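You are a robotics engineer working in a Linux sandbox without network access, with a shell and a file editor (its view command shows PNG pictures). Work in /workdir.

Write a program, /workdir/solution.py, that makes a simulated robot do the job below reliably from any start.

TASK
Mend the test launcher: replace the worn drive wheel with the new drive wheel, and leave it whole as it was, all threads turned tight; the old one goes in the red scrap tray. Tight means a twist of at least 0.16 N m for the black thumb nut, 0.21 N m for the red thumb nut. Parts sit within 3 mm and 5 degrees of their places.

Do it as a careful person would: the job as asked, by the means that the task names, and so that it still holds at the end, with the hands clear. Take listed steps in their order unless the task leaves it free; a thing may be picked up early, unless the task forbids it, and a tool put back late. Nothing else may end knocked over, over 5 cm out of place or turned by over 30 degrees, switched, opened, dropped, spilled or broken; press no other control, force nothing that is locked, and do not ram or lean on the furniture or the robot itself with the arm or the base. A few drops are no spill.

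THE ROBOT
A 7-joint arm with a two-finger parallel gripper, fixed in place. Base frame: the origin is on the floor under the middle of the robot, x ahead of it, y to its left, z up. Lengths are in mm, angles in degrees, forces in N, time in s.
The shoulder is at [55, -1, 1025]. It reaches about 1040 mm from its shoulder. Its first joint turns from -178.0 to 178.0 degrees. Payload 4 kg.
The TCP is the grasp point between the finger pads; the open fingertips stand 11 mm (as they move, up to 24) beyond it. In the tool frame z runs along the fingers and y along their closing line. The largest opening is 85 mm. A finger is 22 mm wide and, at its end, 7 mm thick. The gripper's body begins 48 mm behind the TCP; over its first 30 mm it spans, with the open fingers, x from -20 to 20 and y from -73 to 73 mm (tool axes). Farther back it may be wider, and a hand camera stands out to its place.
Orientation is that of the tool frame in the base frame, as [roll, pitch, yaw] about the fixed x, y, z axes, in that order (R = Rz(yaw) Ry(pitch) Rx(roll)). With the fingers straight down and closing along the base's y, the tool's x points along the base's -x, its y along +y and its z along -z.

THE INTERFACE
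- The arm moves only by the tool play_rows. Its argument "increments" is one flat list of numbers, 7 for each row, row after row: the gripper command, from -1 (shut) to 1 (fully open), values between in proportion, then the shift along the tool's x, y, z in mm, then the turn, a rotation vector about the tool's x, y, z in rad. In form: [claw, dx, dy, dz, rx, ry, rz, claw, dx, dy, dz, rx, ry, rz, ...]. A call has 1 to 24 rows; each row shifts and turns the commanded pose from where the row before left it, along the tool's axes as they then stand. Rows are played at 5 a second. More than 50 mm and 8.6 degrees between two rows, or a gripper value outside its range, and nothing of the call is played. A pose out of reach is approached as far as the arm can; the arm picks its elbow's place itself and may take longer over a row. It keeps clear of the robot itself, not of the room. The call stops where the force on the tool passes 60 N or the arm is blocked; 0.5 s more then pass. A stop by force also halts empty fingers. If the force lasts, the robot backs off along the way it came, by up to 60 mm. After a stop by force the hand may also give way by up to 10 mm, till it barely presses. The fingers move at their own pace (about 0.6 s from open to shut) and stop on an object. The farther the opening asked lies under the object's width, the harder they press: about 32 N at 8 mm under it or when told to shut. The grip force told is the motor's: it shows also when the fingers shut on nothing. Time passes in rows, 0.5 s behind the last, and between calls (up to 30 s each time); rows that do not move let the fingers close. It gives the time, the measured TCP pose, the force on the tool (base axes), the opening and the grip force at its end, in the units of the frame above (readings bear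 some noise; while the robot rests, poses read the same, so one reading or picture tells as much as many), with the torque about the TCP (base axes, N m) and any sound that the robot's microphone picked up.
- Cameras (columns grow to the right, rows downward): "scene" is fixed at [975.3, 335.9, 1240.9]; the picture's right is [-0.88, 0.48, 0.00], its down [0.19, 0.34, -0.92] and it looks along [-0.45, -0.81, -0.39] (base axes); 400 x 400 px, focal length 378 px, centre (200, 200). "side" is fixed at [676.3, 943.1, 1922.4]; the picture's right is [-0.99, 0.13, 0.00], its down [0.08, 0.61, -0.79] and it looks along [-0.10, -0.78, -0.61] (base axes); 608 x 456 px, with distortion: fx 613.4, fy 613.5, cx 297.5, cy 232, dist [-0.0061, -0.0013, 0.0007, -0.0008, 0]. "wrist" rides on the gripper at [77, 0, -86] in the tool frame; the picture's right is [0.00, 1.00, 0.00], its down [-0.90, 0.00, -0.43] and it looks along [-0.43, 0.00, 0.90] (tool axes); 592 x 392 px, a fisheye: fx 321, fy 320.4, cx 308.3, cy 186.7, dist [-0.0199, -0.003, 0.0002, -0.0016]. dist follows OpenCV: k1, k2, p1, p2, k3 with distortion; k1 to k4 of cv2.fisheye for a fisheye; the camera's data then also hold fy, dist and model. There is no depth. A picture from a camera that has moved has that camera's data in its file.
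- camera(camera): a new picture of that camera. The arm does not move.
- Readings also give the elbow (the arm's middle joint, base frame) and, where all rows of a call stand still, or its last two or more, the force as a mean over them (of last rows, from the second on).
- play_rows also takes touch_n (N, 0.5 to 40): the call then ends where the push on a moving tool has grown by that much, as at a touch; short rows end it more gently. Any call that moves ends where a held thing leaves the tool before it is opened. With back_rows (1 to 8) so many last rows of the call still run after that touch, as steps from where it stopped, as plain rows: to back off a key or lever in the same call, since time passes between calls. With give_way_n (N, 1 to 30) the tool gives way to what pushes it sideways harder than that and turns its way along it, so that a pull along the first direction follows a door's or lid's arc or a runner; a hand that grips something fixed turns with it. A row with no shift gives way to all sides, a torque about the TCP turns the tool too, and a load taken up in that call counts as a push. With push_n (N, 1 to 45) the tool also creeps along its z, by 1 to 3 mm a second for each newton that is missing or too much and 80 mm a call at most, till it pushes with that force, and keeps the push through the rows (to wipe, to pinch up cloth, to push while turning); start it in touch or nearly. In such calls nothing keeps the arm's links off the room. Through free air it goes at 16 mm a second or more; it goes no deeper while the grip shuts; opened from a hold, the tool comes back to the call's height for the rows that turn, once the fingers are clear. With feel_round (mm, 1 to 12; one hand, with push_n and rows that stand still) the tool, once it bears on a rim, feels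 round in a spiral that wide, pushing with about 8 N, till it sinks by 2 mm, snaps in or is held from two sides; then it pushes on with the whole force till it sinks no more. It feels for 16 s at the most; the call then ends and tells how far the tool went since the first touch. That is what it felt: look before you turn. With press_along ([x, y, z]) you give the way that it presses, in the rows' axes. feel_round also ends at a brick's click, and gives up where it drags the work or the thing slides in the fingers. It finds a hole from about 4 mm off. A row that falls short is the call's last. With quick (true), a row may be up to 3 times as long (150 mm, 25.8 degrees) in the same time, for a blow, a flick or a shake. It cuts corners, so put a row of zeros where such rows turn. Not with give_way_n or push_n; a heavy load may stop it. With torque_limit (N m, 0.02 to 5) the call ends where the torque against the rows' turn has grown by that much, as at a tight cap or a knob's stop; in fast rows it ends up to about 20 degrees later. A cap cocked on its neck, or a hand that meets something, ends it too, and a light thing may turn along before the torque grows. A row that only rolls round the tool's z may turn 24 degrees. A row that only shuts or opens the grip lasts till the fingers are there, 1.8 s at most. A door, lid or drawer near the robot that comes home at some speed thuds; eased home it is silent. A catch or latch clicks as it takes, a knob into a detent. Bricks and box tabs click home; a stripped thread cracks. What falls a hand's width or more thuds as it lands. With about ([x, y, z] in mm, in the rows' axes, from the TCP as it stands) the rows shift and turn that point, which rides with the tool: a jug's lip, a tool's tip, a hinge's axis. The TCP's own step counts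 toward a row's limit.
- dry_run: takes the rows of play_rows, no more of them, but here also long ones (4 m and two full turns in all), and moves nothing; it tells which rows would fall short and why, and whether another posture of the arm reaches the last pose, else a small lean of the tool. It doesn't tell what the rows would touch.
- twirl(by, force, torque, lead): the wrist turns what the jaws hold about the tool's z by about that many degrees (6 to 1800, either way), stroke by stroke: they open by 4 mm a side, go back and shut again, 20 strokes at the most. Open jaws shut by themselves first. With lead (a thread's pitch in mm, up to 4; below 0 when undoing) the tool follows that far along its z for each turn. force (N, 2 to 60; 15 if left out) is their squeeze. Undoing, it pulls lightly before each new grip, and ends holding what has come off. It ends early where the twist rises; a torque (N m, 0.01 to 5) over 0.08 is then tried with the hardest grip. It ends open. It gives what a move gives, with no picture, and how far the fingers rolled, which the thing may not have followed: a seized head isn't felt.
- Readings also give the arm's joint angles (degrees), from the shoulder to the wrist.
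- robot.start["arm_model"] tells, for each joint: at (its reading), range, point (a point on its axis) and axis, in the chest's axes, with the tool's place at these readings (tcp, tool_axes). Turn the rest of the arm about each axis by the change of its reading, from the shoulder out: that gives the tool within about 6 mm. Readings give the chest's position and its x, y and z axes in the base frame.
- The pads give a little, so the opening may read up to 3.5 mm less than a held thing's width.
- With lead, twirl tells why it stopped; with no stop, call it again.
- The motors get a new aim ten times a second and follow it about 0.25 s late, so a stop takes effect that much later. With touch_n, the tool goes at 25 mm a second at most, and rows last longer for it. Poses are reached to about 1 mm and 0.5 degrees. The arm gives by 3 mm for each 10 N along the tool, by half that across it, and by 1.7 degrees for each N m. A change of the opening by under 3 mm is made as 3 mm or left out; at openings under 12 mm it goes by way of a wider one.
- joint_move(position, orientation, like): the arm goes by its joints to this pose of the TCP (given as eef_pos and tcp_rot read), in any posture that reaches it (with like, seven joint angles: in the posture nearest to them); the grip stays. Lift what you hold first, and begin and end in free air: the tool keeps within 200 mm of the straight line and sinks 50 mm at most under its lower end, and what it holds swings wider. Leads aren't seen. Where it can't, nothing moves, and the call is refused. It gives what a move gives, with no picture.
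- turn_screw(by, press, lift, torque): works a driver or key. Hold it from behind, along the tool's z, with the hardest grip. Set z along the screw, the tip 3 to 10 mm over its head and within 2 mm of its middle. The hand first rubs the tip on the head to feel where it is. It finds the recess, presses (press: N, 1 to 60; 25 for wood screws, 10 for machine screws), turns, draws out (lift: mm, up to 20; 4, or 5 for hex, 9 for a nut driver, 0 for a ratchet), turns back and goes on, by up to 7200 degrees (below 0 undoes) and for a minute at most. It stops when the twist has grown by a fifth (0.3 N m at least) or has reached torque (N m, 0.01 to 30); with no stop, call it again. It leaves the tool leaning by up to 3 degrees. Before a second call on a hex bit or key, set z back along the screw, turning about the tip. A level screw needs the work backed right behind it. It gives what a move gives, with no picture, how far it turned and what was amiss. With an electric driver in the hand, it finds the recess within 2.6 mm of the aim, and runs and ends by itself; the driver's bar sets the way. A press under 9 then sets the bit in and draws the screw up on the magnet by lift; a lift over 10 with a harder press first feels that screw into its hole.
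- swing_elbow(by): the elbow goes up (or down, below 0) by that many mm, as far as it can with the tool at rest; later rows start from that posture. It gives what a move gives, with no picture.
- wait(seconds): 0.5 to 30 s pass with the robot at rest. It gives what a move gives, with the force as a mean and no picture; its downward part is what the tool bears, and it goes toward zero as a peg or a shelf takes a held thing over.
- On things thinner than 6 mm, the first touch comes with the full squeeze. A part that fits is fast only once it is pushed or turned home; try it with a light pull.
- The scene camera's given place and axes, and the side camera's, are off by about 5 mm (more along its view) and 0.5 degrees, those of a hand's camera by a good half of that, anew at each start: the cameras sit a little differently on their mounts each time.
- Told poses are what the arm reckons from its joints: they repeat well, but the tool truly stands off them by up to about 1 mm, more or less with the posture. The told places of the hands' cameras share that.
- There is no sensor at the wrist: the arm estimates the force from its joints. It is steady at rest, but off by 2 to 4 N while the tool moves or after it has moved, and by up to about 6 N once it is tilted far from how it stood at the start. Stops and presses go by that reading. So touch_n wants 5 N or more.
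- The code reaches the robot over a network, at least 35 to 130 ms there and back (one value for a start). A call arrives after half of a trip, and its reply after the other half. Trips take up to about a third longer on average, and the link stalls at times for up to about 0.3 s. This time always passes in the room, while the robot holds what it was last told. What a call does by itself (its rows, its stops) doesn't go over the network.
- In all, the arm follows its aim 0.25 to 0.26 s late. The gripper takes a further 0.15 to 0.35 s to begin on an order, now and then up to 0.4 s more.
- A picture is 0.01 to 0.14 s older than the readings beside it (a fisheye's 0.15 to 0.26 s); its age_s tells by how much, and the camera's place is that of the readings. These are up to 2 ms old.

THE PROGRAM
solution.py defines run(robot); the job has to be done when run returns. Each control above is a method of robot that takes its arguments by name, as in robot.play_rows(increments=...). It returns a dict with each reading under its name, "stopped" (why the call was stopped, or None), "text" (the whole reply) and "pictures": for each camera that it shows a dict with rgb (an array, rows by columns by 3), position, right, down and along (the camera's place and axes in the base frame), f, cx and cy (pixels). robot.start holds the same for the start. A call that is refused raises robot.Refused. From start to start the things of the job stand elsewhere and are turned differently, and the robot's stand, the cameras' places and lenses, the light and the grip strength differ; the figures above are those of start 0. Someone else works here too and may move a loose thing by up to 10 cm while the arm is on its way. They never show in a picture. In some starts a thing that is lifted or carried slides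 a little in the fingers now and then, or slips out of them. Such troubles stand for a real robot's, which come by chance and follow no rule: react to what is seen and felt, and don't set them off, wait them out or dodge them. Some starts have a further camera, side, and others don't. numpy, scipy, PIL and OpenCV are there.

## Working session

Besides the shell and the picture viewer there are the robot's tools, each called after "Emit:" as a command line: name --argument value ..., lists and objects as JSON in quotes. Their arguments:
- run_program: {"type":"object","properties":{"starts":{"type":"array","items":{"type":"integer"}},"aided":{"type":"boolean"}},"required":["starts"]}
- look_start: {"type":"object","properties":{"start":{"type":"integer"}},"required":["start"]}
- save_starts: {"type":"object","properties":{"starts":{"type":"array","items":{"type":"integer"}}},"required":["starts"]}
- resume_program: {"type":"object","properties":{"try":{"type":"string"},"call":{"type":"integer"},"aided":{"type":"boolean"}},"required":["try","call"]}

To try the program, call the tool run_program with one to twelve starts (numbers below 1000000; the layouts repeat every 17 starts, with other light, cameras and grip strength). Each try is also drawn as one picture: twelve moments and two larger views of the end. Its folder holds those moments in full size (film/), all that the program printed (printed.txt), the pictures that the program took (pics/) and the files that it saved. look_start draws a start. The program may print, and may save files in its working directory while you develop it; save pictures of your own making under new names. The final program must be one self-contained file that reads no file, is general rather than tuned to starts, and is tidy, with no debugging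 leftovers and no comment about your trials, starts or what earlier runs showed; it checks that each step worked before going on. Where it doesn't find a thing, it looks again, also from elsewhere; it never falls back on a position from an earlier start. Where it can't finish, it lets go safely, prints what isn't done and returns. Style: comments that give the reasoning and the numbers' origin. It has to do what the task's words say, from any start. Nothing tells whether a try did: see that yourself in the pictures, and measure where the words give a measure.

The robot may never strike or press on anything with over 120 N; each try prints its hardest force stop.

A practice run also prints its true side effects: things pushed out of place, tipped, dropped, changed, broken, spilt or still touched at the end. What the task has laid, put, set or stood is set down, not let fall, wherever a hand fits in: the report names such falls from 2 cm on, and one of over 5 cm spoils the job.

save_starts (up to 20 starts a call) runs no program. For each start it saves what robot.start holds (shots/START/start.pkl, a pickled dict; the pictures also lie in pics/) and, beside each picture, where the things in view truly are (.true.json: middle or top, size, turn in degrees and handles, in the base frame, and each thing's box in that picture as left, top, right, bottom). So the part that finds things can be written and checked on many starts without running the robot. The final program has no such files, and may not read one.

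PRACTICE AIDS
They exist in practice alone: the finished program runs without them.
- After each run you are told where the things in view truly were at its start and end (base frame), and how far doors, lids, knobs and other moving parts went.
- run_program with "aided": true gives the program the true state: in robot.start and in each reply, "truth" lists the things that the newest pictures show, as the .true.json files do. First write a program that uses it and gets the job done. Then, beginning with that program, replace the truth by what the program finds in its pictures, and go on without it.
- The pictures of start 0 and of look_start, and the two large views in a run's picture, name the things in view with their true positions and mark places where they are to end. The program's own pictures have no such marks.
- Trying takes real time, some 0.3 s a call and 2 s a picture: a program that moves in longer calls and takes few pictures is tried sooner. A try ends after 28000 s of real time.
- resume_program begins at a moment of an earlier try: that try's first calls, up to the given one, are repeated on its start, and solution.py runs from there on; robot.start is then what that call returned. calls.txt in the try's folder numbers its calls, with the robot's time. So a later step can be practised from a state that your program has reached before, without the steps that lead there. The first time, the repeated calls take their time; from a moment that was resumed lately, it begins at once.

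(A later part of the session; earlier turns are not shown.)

View /workdir/v/ends0.png

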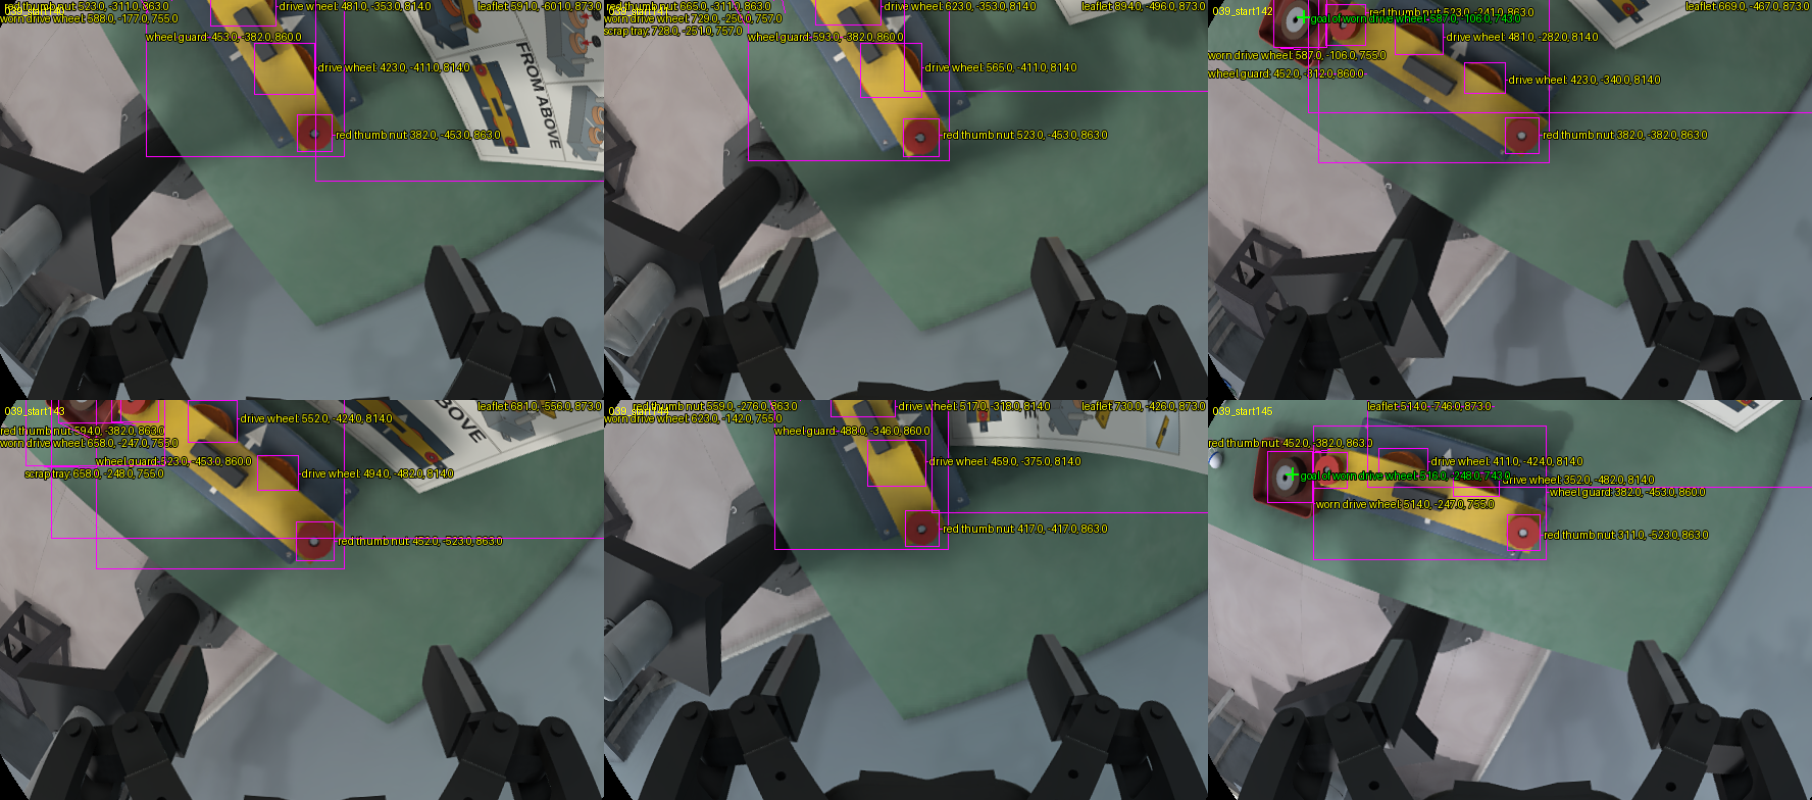

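View /workdir/v/ends1.png

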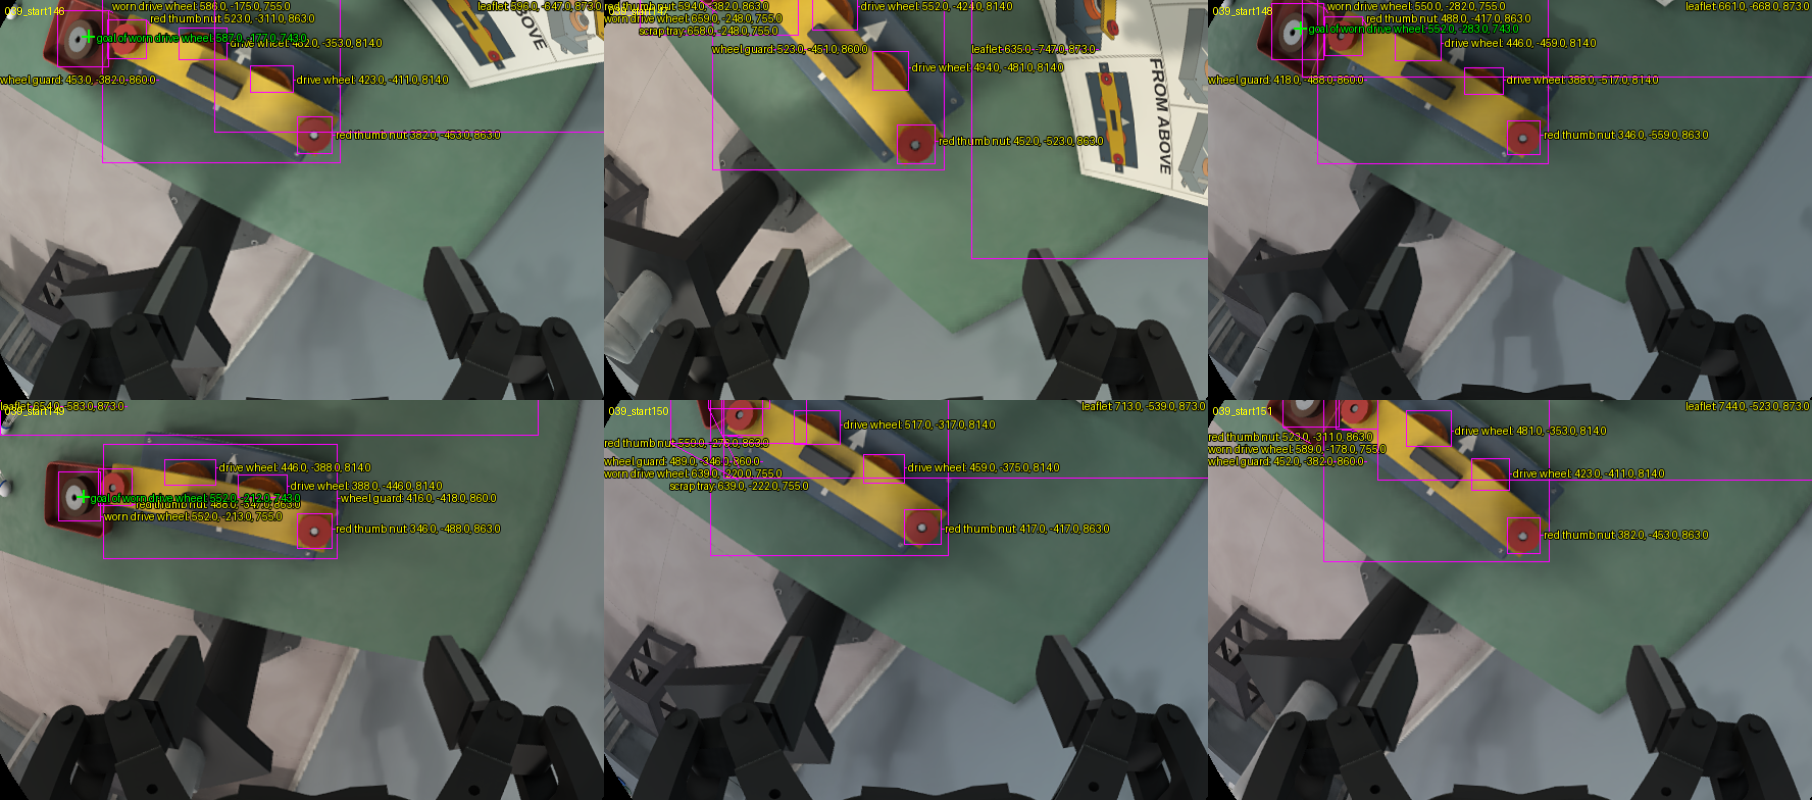

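```bash
cd /workdir && cat e9.py; echo ------; cat mk.sh; echo -----; tail -3 runs/039_start146/calls.txt | cut -c1-250; for s in 140 141 142 143 144 145 146 147 148 149 150 151; do echo $s $(wc -l < runs/039_start$s/calls.txt) $(tail -1 runs/039_start$s/calls.txt | cut -c1-100); done
```

```text
def true_yaw(r, at):
    ts = [t for t in r.get('truth', []) if 'nut' in t['name'] and apart(t['centre'], at) < 5]
    return ts[0]['yaw'] if ts else None
def curve(robot, arm, top):
    tcp = top + (fingertip(29.6) - 12) * UP
    arm.move(at_level(arm.aim, 940)); arm.gap = 42.0
    arm.move(at_level(top, 940), bearing(top), 0.0)
    y0 = true_yaw(robot.camera(camera='wrist'), top)
    Y = lambda: wrap(true_yaw(arm.reading, top) - y0, 180)
    near = bearing(top) + 20
    arm.move(tcp + 26 * UP, near + wrap(y0 + 22.5 - near, 45)); arm.centre(tcp + 26 * UP); arm.move(tcp, step=4); arm.centre(tcp)
    arm.jaws(0.0)
    print('NUT', top, y0, 'open', arm.opening, arm.reading['finger_force'])
    def sweep(step, n, rows=1):
        out = []
        for i in range(n):
            arm.yaw += step
            arm.play([arm.row(turn=(0, 0, -np.radians(step / rows))) for _ in range(rows)])
            out.append('%d/%.2f' % (Y(), abs(step) / -step * arm.reading['wrist_torque'][2]) + ('/%.1f' % arm.opening) * (abs(step) > 5) + ' CRACK' * ('crack' in arm.reading['text']))
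        print(' ', step, ' '.join(out))
    sweep(0.3, 12)
    sweep(-10, 10, 4)
    arm.jaws(42.0); y = y0 + Y()
    arm.move(arm.aim, near - 40 + wrap(y + 22.5 - near + 40, 45)); arm.jaws(0.0)
    sweep(2, 26, 8)
    arm.jaws(42.0); arm.move(arm.aim + 30 * UP)
def _run(robot):
    arm = Arm(robot)
    arm.move(at_level(arm.aim, 1000), lean=15.0)
    seen = {}
    for cam in ('wrist', 'scene'):
        for t in robot.camera(camera=cam)['truth']:
            if 'nut' in t['name'] and t['centre'][2] > 800: seen[tuple(t['centre'])] = t
    reds = [c for c in seen if c[2] > 850]
    for c in sorted(reds or seen, key=lambda t: -t[0]): curve(robot, arm, np.array(c) + 7.5 * UP)
------
#!/bin/sh
cat p1.py p2.py dev.py > solution.py; python3 -c "import ast;ast.parse(open('solution.py').read())"
-----
597 1232.1 s play_rows
598 1232.9 s play_rows
599 1234.7 s play_rows
140 579 579 1158.1 s play_rows
141 616 616 1203.2 s play_rows
142 657 657 1299.2 s play_rows
143 568 568 1167.1 s play_rows
144 610 610 1233.2 s play_rows
145 597 597 1210.6 s play_rows
146 599 599 1234.7 s play_rows
147 600 600 1202.9 s play_rows
148 587 587 1208.1 s play_rows
149 580 580 1175.0 s play_rows
150 604 604 1188.3 s play_rows
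151 583 583 1183.8 s play_rows
```

```bash
cd /workdir && cat dev.py; echo ------; cat e6.py; echo; ls runs/039_start144/pics | tr '\n' ' '; head -5 runs/039_start144/calls.txt | cut -c1-250
```

```text
# ---- development wrapper
import sys as _sys, pickle as _pickle, traceback as _tb
_LOG = open('log.txt', 'w')
def DEBUG(*a):
    print('   ##', *[np.round(x, 2) if isinstance(x, (float, np.ndarray)) else x for x in a], file=_LOG, flush=True)
_run = run
class _Spy:
    def __init__(s, robot):
        s.r = robot; s.start = robot.start; s.Refused = robot.Refused; s.n = 0
    def __getattr__(s, name):
        f = getattr(s.r, name)
        def g(**kw):
            s.n += 1
            st = [x.name for x in _tb.extract_stack()[:-1] if x.name not in ('run', '<module>', 'play', 'steps', 'persist', '<listcomp>', '_look2', 'go', 'move', 'picture') and x.filename == __file__]
            r = f(**kw)
            k = {a: b for a, b in kw.items() if a not in ('increments', 'press_along', 'like', 'orientation')}
            if name == 'camera':
                print(s.n, 'camera', '>'.join(st), file=_LOG, flush=True)
                if r.get('truth'):
                    _pickle.dump(r['truth'], open('truth_%03d.pkl' % s.n, 'wb'))
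                    if st[-2:-1] == ['inspect']:
                        for t in r['truth']:
                            if 'centre' in t and apart(t['centre'], r['pictures']['wrist']['position']) < 45 and 'leaflet' not in t['name']: DEBUG('true', t['name'], t['centre'], 'yaw', t.get('yaw'), 'tilt', t.get('tilt'))
            else:
                print(s.n, 't%.0f' % r['time_s'], '>'.join(st), len(kw.get('increments', [])) // 7 or name, k or '', 'p', r['eef_pos'], 'r', [round(x) for x in r['tcp_rot']], 'F', [round(x) for x in r['force']], 'T', r['wrist_torque'][2], 'el', [round(x) for x in r['elbow']], 'j', [round(x) for x in r['joint angles']], 'op', r['opening'], (r['stopped'] or '')[:110], ' '.join(l for l in r['text'].splitlines() if any(w in l for w in ('sound', 'heard', 'crack', 'thud', 'click'))), file=_LOG, flush=True)
            return r
        return g
_look, _fit = Job.look, View.fit
def _look2(self, *a, **k):
    v = _look(self, *a, **k); v.n = self.robot.n
    _pickle.dump({'mount': self.mount, 'open': np.packbits(v.open > 0.5), 'tcp': self.arm.tcp, 'axes': self.arm.axes, 'opening': self.arm.opening,
                  'middle': self.middle, 'yaw': self.yaw, 'bare': self.table and np.packbits(self.table.bare),
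                  'things': [(p.name, p.top, p.yaw) for p in self.things()]}, open('look_%03d.pkl' % v.n, 'wb'))
    return v
def _fit2(self, kind, top, yaw=0.0, span=6.0, depth=0.0):
    s = _fit(self, kind, top, yaw, span, depth)
    who = _tb.extract_stack()[-2].name
    if who not in ('<genexpr>', '<listcomp>', 'measure_launcher', 'find'):
        DEBUG('fit', getattr(self, 'n', 0), who, kind.colour, kind.face.length, 'from', top, 'd', s.top - top, 'dyaw', float(s.yaw - yaw), 'e', float(s.edges), 'c', float(s.colour))
    return s
Job.look, View.fit = _look2, _fit2
def run(robot):
    import builtins
    def both(*a, **k):
        builtins.print(*a, **k)
        if 'file' not in k: builtins.print('>>>', *a, file=_LOG, flush=True)
    globals()['print'] = both
    np.set_printoptions(suppress=True, linewidth=200)
    _run(_Spy(robot))
------

def true_yaw(r, at):
    ts = [t for t in r.get('truth', []) if 'nut' in t['name'] and apart(t['centre'], at) < 5]
    return ts[0]['yaw'] if ts else None
def measure(job, nut):
    """further angle at the full squeeze, then fast slipping, then the loosening curve"""
    arm = job.arm
    job.travel(nut.top + 60 * UP, bearing(nut.top), 0.0); job.look()
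    arm.jaws(50.0)
    y0 = true_yaw(arm.reading, nut.top)
    Y = lambda: wrap(true_yaw(arm.reading, nut.top) - y0, 180)
    near = bearing(nut.top) + 60
    job.surround(nut, near + wrap(y0 + 22.5 - near, 45))
    f, ts, heard = arm.reading['finger_force'], [], ''
    for i in range(12):
        arm.yaw += 0.3; arm.play([arm.row(turn=(0, 0, -np.radians(0.3)))]); ts.append(-arm.reading['wrist_torque'][2])
    for i in range(8):
        arm.move(arm.aim, arm.yaw - 10); heard += 'CRACK' * ('crack' in arm.reading['text'])
    a = Y()
    arm.move(arm.aim, arm.yaw - 80); heard += 'CRACK' * ('crack' in arm.reading['text'])
    print('NUT', nut.name, 'yaw', y0, 'full grip', f, 'undo plateau %.2f' % np.mean(ts[4:]), 'further', a, Y(), heard)
    arm.jaws(42.0); arm.move(arm.aim + 30 * UP)
def _run(robot):
    job = Job(robot)
    for step in job.steps():
        if 'fit the guard' in step:
            for nut in job.black_nuts: measure(job, nut)
    for nut in job.red_nuts: measure(job, nut)
    job.withdraw()

000_scene.json 000_scene.png 000_side.json 000_side.png 000_wrist.json 000_wrist.png 004_wrist.json 004_wrist.png 008_wrist.json 008_wrist.png 012_wrist.json 012_wrist.png 015_wrist.json 015_wrist.png 027_wrist.json 027_wrist.png 031_wrist.json 031_wrist.png 036_wrist.json 036_wrist.png 039_wrist.json 039_wrist.png 044_wrist.json 044_wrist.png 048_wrist.json 048_wrist.png 053_wrist.json 053_wrist.png 059_wrist.json 059_wrist.png 121_wrist.json 121_wrist.png 178_wrist.json 178_wrist.png 187_wrist.json 187_wrist.png 205_wrist.json 205_wrist.png 212_wrist.json 212_wrist.png 265_wrist.json 265_wrist.png 273_wrist.json 273_wrist.png 291_wrist.json 291_wrist.png 299_wrist.json 299_wrist.png 302_wrist.json 302_wrist.png 316_wrist.json 316_wrist.png 327_wrist.json 327_wrist.png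 345_wrist.json 345_wrist.png 348_wrist.json 348_wrist.png 351_wrist.json 351_wrist.png 355_wrist.json 355_wrist.png 358_wrist.json 358_wrist.png 373_wrist.json 373_wrist.png 456_wrist.json 456_wrist.png 467_wrist.json 467_wrist.png 475_wrist.json 475_wrist.png 491_wrist.json 491_wrist.png 549_wrist.json 549_wrist.png 561_wrist.json 561_wrist.png 1 7.5 s joint_move
2 8.5 s play_rows
3 8.6 s camera
4 12.5 s play_rows
5 13.5 s play_rows
```

```bash
cd /workdir && python3 -c "
from PIL import Image, ImageDraw
names=[265,327,345,348,351,355,358,373,456]
m=Image.new('RGB',(592*3,392*3))
for i,n in enumerate(names):
    c=Image.open(f'runs/039_start144/pics/{n:03d}_wrist.png').convert('RGB')
    ImageDraw.Draw(c).text((5,5),str(n),fill=(255,255,0))
    m.paste(c,((i%3)*592,(i//3)*392))
m.save('v/m144.png')
"; cat p1.py p2.py dev.py e9.py > solution.py
```

```text
(no output)
```

View /workdir/v/m144.png

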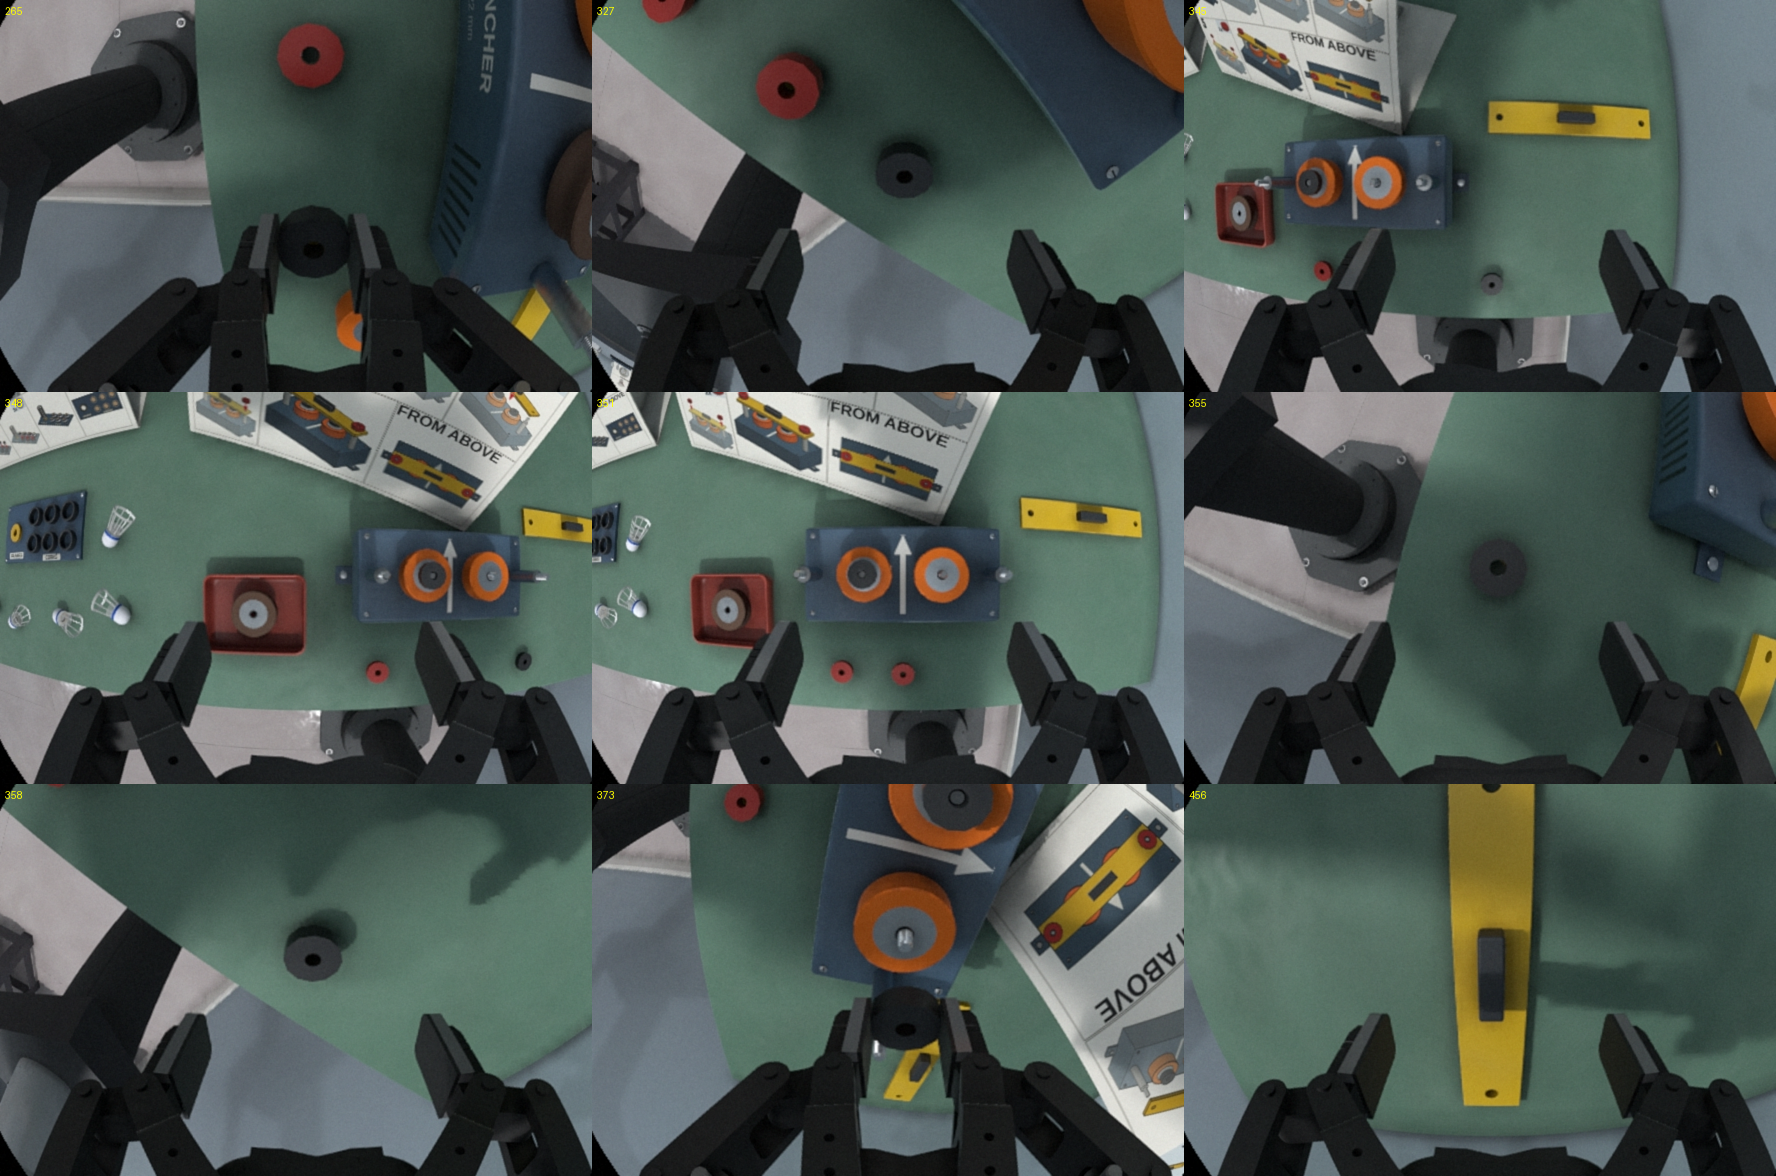

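Emit:
resume_program --try "039_start146" --call 599 --aided true

```text
start 146: the program ran to its end; ended at 1438 s after 125 calls; force stops 0; side effects: none; picture: runs/040_start146/film.png
truly, at the start (base frame, mm): wheel guard middle [453.0, -382.0, 860.0], turned -135.0 degrees; drive wheel middle [482.0, -353.0, 814.0], turned -135.0 degrees; drive wheel middle [262.0, -421.0, 751.0], turned -177.0 degrees; black thumb nut middle [482.0, -353.0, 833.0], turned -135.0 degrees; red thumb nut middle [523.0, -311.0, 863.0], turned -135.0 degrees; black thumb nut middle [424.0, -411.0, 833.0], turned -135.0 degrees; red thumb nut middle [382.0, -453.0, 863.0], turned -135.0 degrees; worn drive wheel middle [424.0, -411.0, 814.0], turned -135.0 degrees; red scrap tray top [587.0, -177.0, 743.0], turned -135.0 degrees
truly, at the end (base frame, mm): wheel guard middle [453.0, -382.0, 860.0], turned -135.0 degrees; drive wheel middle [482.0, -353.0, 814.0], turned -135.0 degrees; drive wheel middle [423.0, -411.0, 814.0], turned -147.0 degrees; black thumb nut middle [482.0, -353.0, 833.0], turned -135.0 degrees; red thumb nut middle [523.0, -311.0, 863.0], turned -131.0 degrees; black thumb nut middle [424.0, -411.0, 833.0], turned -113.0 degrees; red thumb nut middle [382.0, -453.0, 863.0], turned -145.0 degrees; worn drive wheel middle [586.0, -175.0, 755.0], turned 150.0 degrees; red scrap tray top [587.0, -177.0, 743.0], turned -135.0 degrees; leaflet middle [596.0, -647.0, 873.0], turned -152.0 degrees; scrap tray middle [587.0, -177.0, 755.0], turned -135.0 degrees
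NUT [ 523.  -311.   870.5] 179.0 open 27.6 43.3
  0.3 0/0.07 0/-0.07 0/-0.06 0/-0.12 0/-0.06 1/0.14 1/-0.24 1/0.19 1/-0.04 1/-0.04 2/-0.20 2/-0.00
  -10 1/0.95/28.3 0/0.83/29.5 0/0.45/30.0 0/0.19/29.2 0/0.47/27.6 -1/0.87/29.2 -1/0.35/29.5 -1/0.38/29.5 -1/0.27/28.3 -2/1.05/28.1
  2 -1/0.22 0/0.42 1/0.01 3/0.45 5/0.29 7/0.38 9/0.35 11/0.43 13/0.07 15/0.08 17/-0.10 19/0.18 21/0.02 23/0.22 26/-0.06 28/0.17 30/-0.09 33/-0.04 35/-0.06 37/-0.06 39/-0.23 42/-0.32 43/-0.44 46/-0.24 48/-0.25 50/-0.19
NUT [ 382.  -453.   870.5] 166.0 open 27.6 44.0
  0.3 0/-0.08 0/-0.09 0/0.09 0/0.07 0/0.16 1/0.11 1/-0.11 1/0.20 1/-0.14 1/0.05 2/0.21 2/0.14
  -10 1/0.88/28.8 0/0.70/29.5 0/0.28/30.0 0/0.31/29.2 0/0.67/27.6 -1/0.95/29.2 -1/0.62/30.0 -2/0.34/29.5 -2/0.12/28.3 -2/1.06/28.1
  2 -2/0.18 -1/0.44 1/0.53 3/0.15 4/0.24 6/0.13 8/0.19 10/0.38 12/0.10 14/-0.15 16/0.08 19/0.08 21/-0.16 23/-0.01 25/0.03 28/-0.02 30/-0.22 32/-0.16 35/-0.13 37/-0.27 39/-0.09 41/-0.30 43/-0.21 45/-0.24 47/-0.19 49/-0.24
```

Emit:
resume_program --try "039_start142" --call 657 --aided true

```text
start 142: the program ran to its end; ended at 1505 s after 135 calls; force stops 0; side effects: none; picture: runs/041_start142/film.png
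truly, at the start (base frame, mm): wheel guard middle [452.0, -311.0, 860.0], turned -135.0 degrees; drive wheel middle [481.0, -282.0, 814.0], turned -135.0 degrees; drive wheel middle [231.0, -505.0, 751.0], turned -148.0 degrees; red thumb nut middle [523.0, -241.0, 863.0], turned -135.0 degrees; red thumb nut middle [382.0, -382.0, 863.0], turned -135.0 degrees; worn drive wheel middle [423.0, -340.0, 814.0], turned -135.0 degrees; red scrap tray top [587.0, -106.0, 743.0], turned -135.0 degrees; leaflet middle [669.0, -467.0, 873.0], turned -145.0 degrees
truly, at the end (base frame, mm): wheel guard middle [452.0, -312.0, 860.0], turned -135.0 degrees; drive wheel middle [481.0, -282.0, 814.0], turned -135.0 degrees; drive wheel middle [423.0, -340.0, 814.0], turned 169.0 degrees; red thumb nut middle [523.0, -241.0, 863.0], turned -141.0 degrees; red thumb nut middle [382.0, -382.0, 863.0], turned -105.0 degrees; worn drive wheel middle [587.0, -106.0, 755.0], turned -165.0 degrees; red scrap tray top [587.0, -106.0, 743.0], turned -135.0 degrees; leaflet middle [669.0, -467.0, 873.0], turned -145.0 degrees; scrap tray middle [587.0, -106.0, 755.0], turned -135.0 degrees
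NUT [ 523.  -241.   870.5] 170.0 open 27.5 44.0
  0.3 0/0.56 0/0.19 0/0.24 0/0.49 0/0.55 1/0.18 1/0.48 1/0.30 1/0.01 2/0.33 2/0.43 2/0.30
  -10 1/0.71/28.8 1/0.43/29.5 0/0.35/29.5 0/0.12/29.2 0/0.58/27.5 -1/0.39/29.2 -2/0.58/29.5 -2/0.17/29.5 -2/-0.14/28.4 -3/0.56/28.1
  2 -2/0.44 -1/0.45 0/0.54 2/0.81 3/0.29 5/0.63 7/0.64 9/0.75 11/0.56 13/0.49 15/0.70 17/0.39 19/0.14 21/0.44 23/0.27 26/0.26 28/0.19 30/0.21 33/0.26 35/0.19 37/0.31 40/0.22 42/0.27 44/0.12 46/-0.08 49/0.11
NUT [ 382.  -382.   870.5] -153.0 open 27.5 43.5
  0.3 0/0.34 0/-0.27 0/0.39 1/0.17 1/0.06 1/-0.05 1/0.45 1/0.22 1/0.35 2/0.24 2/0.03 2/-0.01
  -10 1/0.54/28.8 0/0.57/29.5 0/0.40/30.1 0/0.05/28.8 0/0.63/27.5 -1/0.73/29.2 -2/0.34/30.1 -2/0.22/29.5 -2/-0.11/28.4 -3/0.62/28.1
  2 -2/0.50 -1/0.29 0/0.60 1/0.77 3/0.62 5/0.64 7/0.30 9/0.53 10/0.66 13/0.08 15/0.30 17/0.26 19/0.04 21/0.56 24/-0.15 26/0.38 28/0.48 30/0.12 33/0.26 35/-0.15 37/0.35 40/0.19 42/0.02 44/0.29 46/0.02 48/0.11
```

```bash
cd /workdir && cp v/final_039.py solution.py && cmp solution.py v/final_039.py && echo restored
```

```text
restored
```

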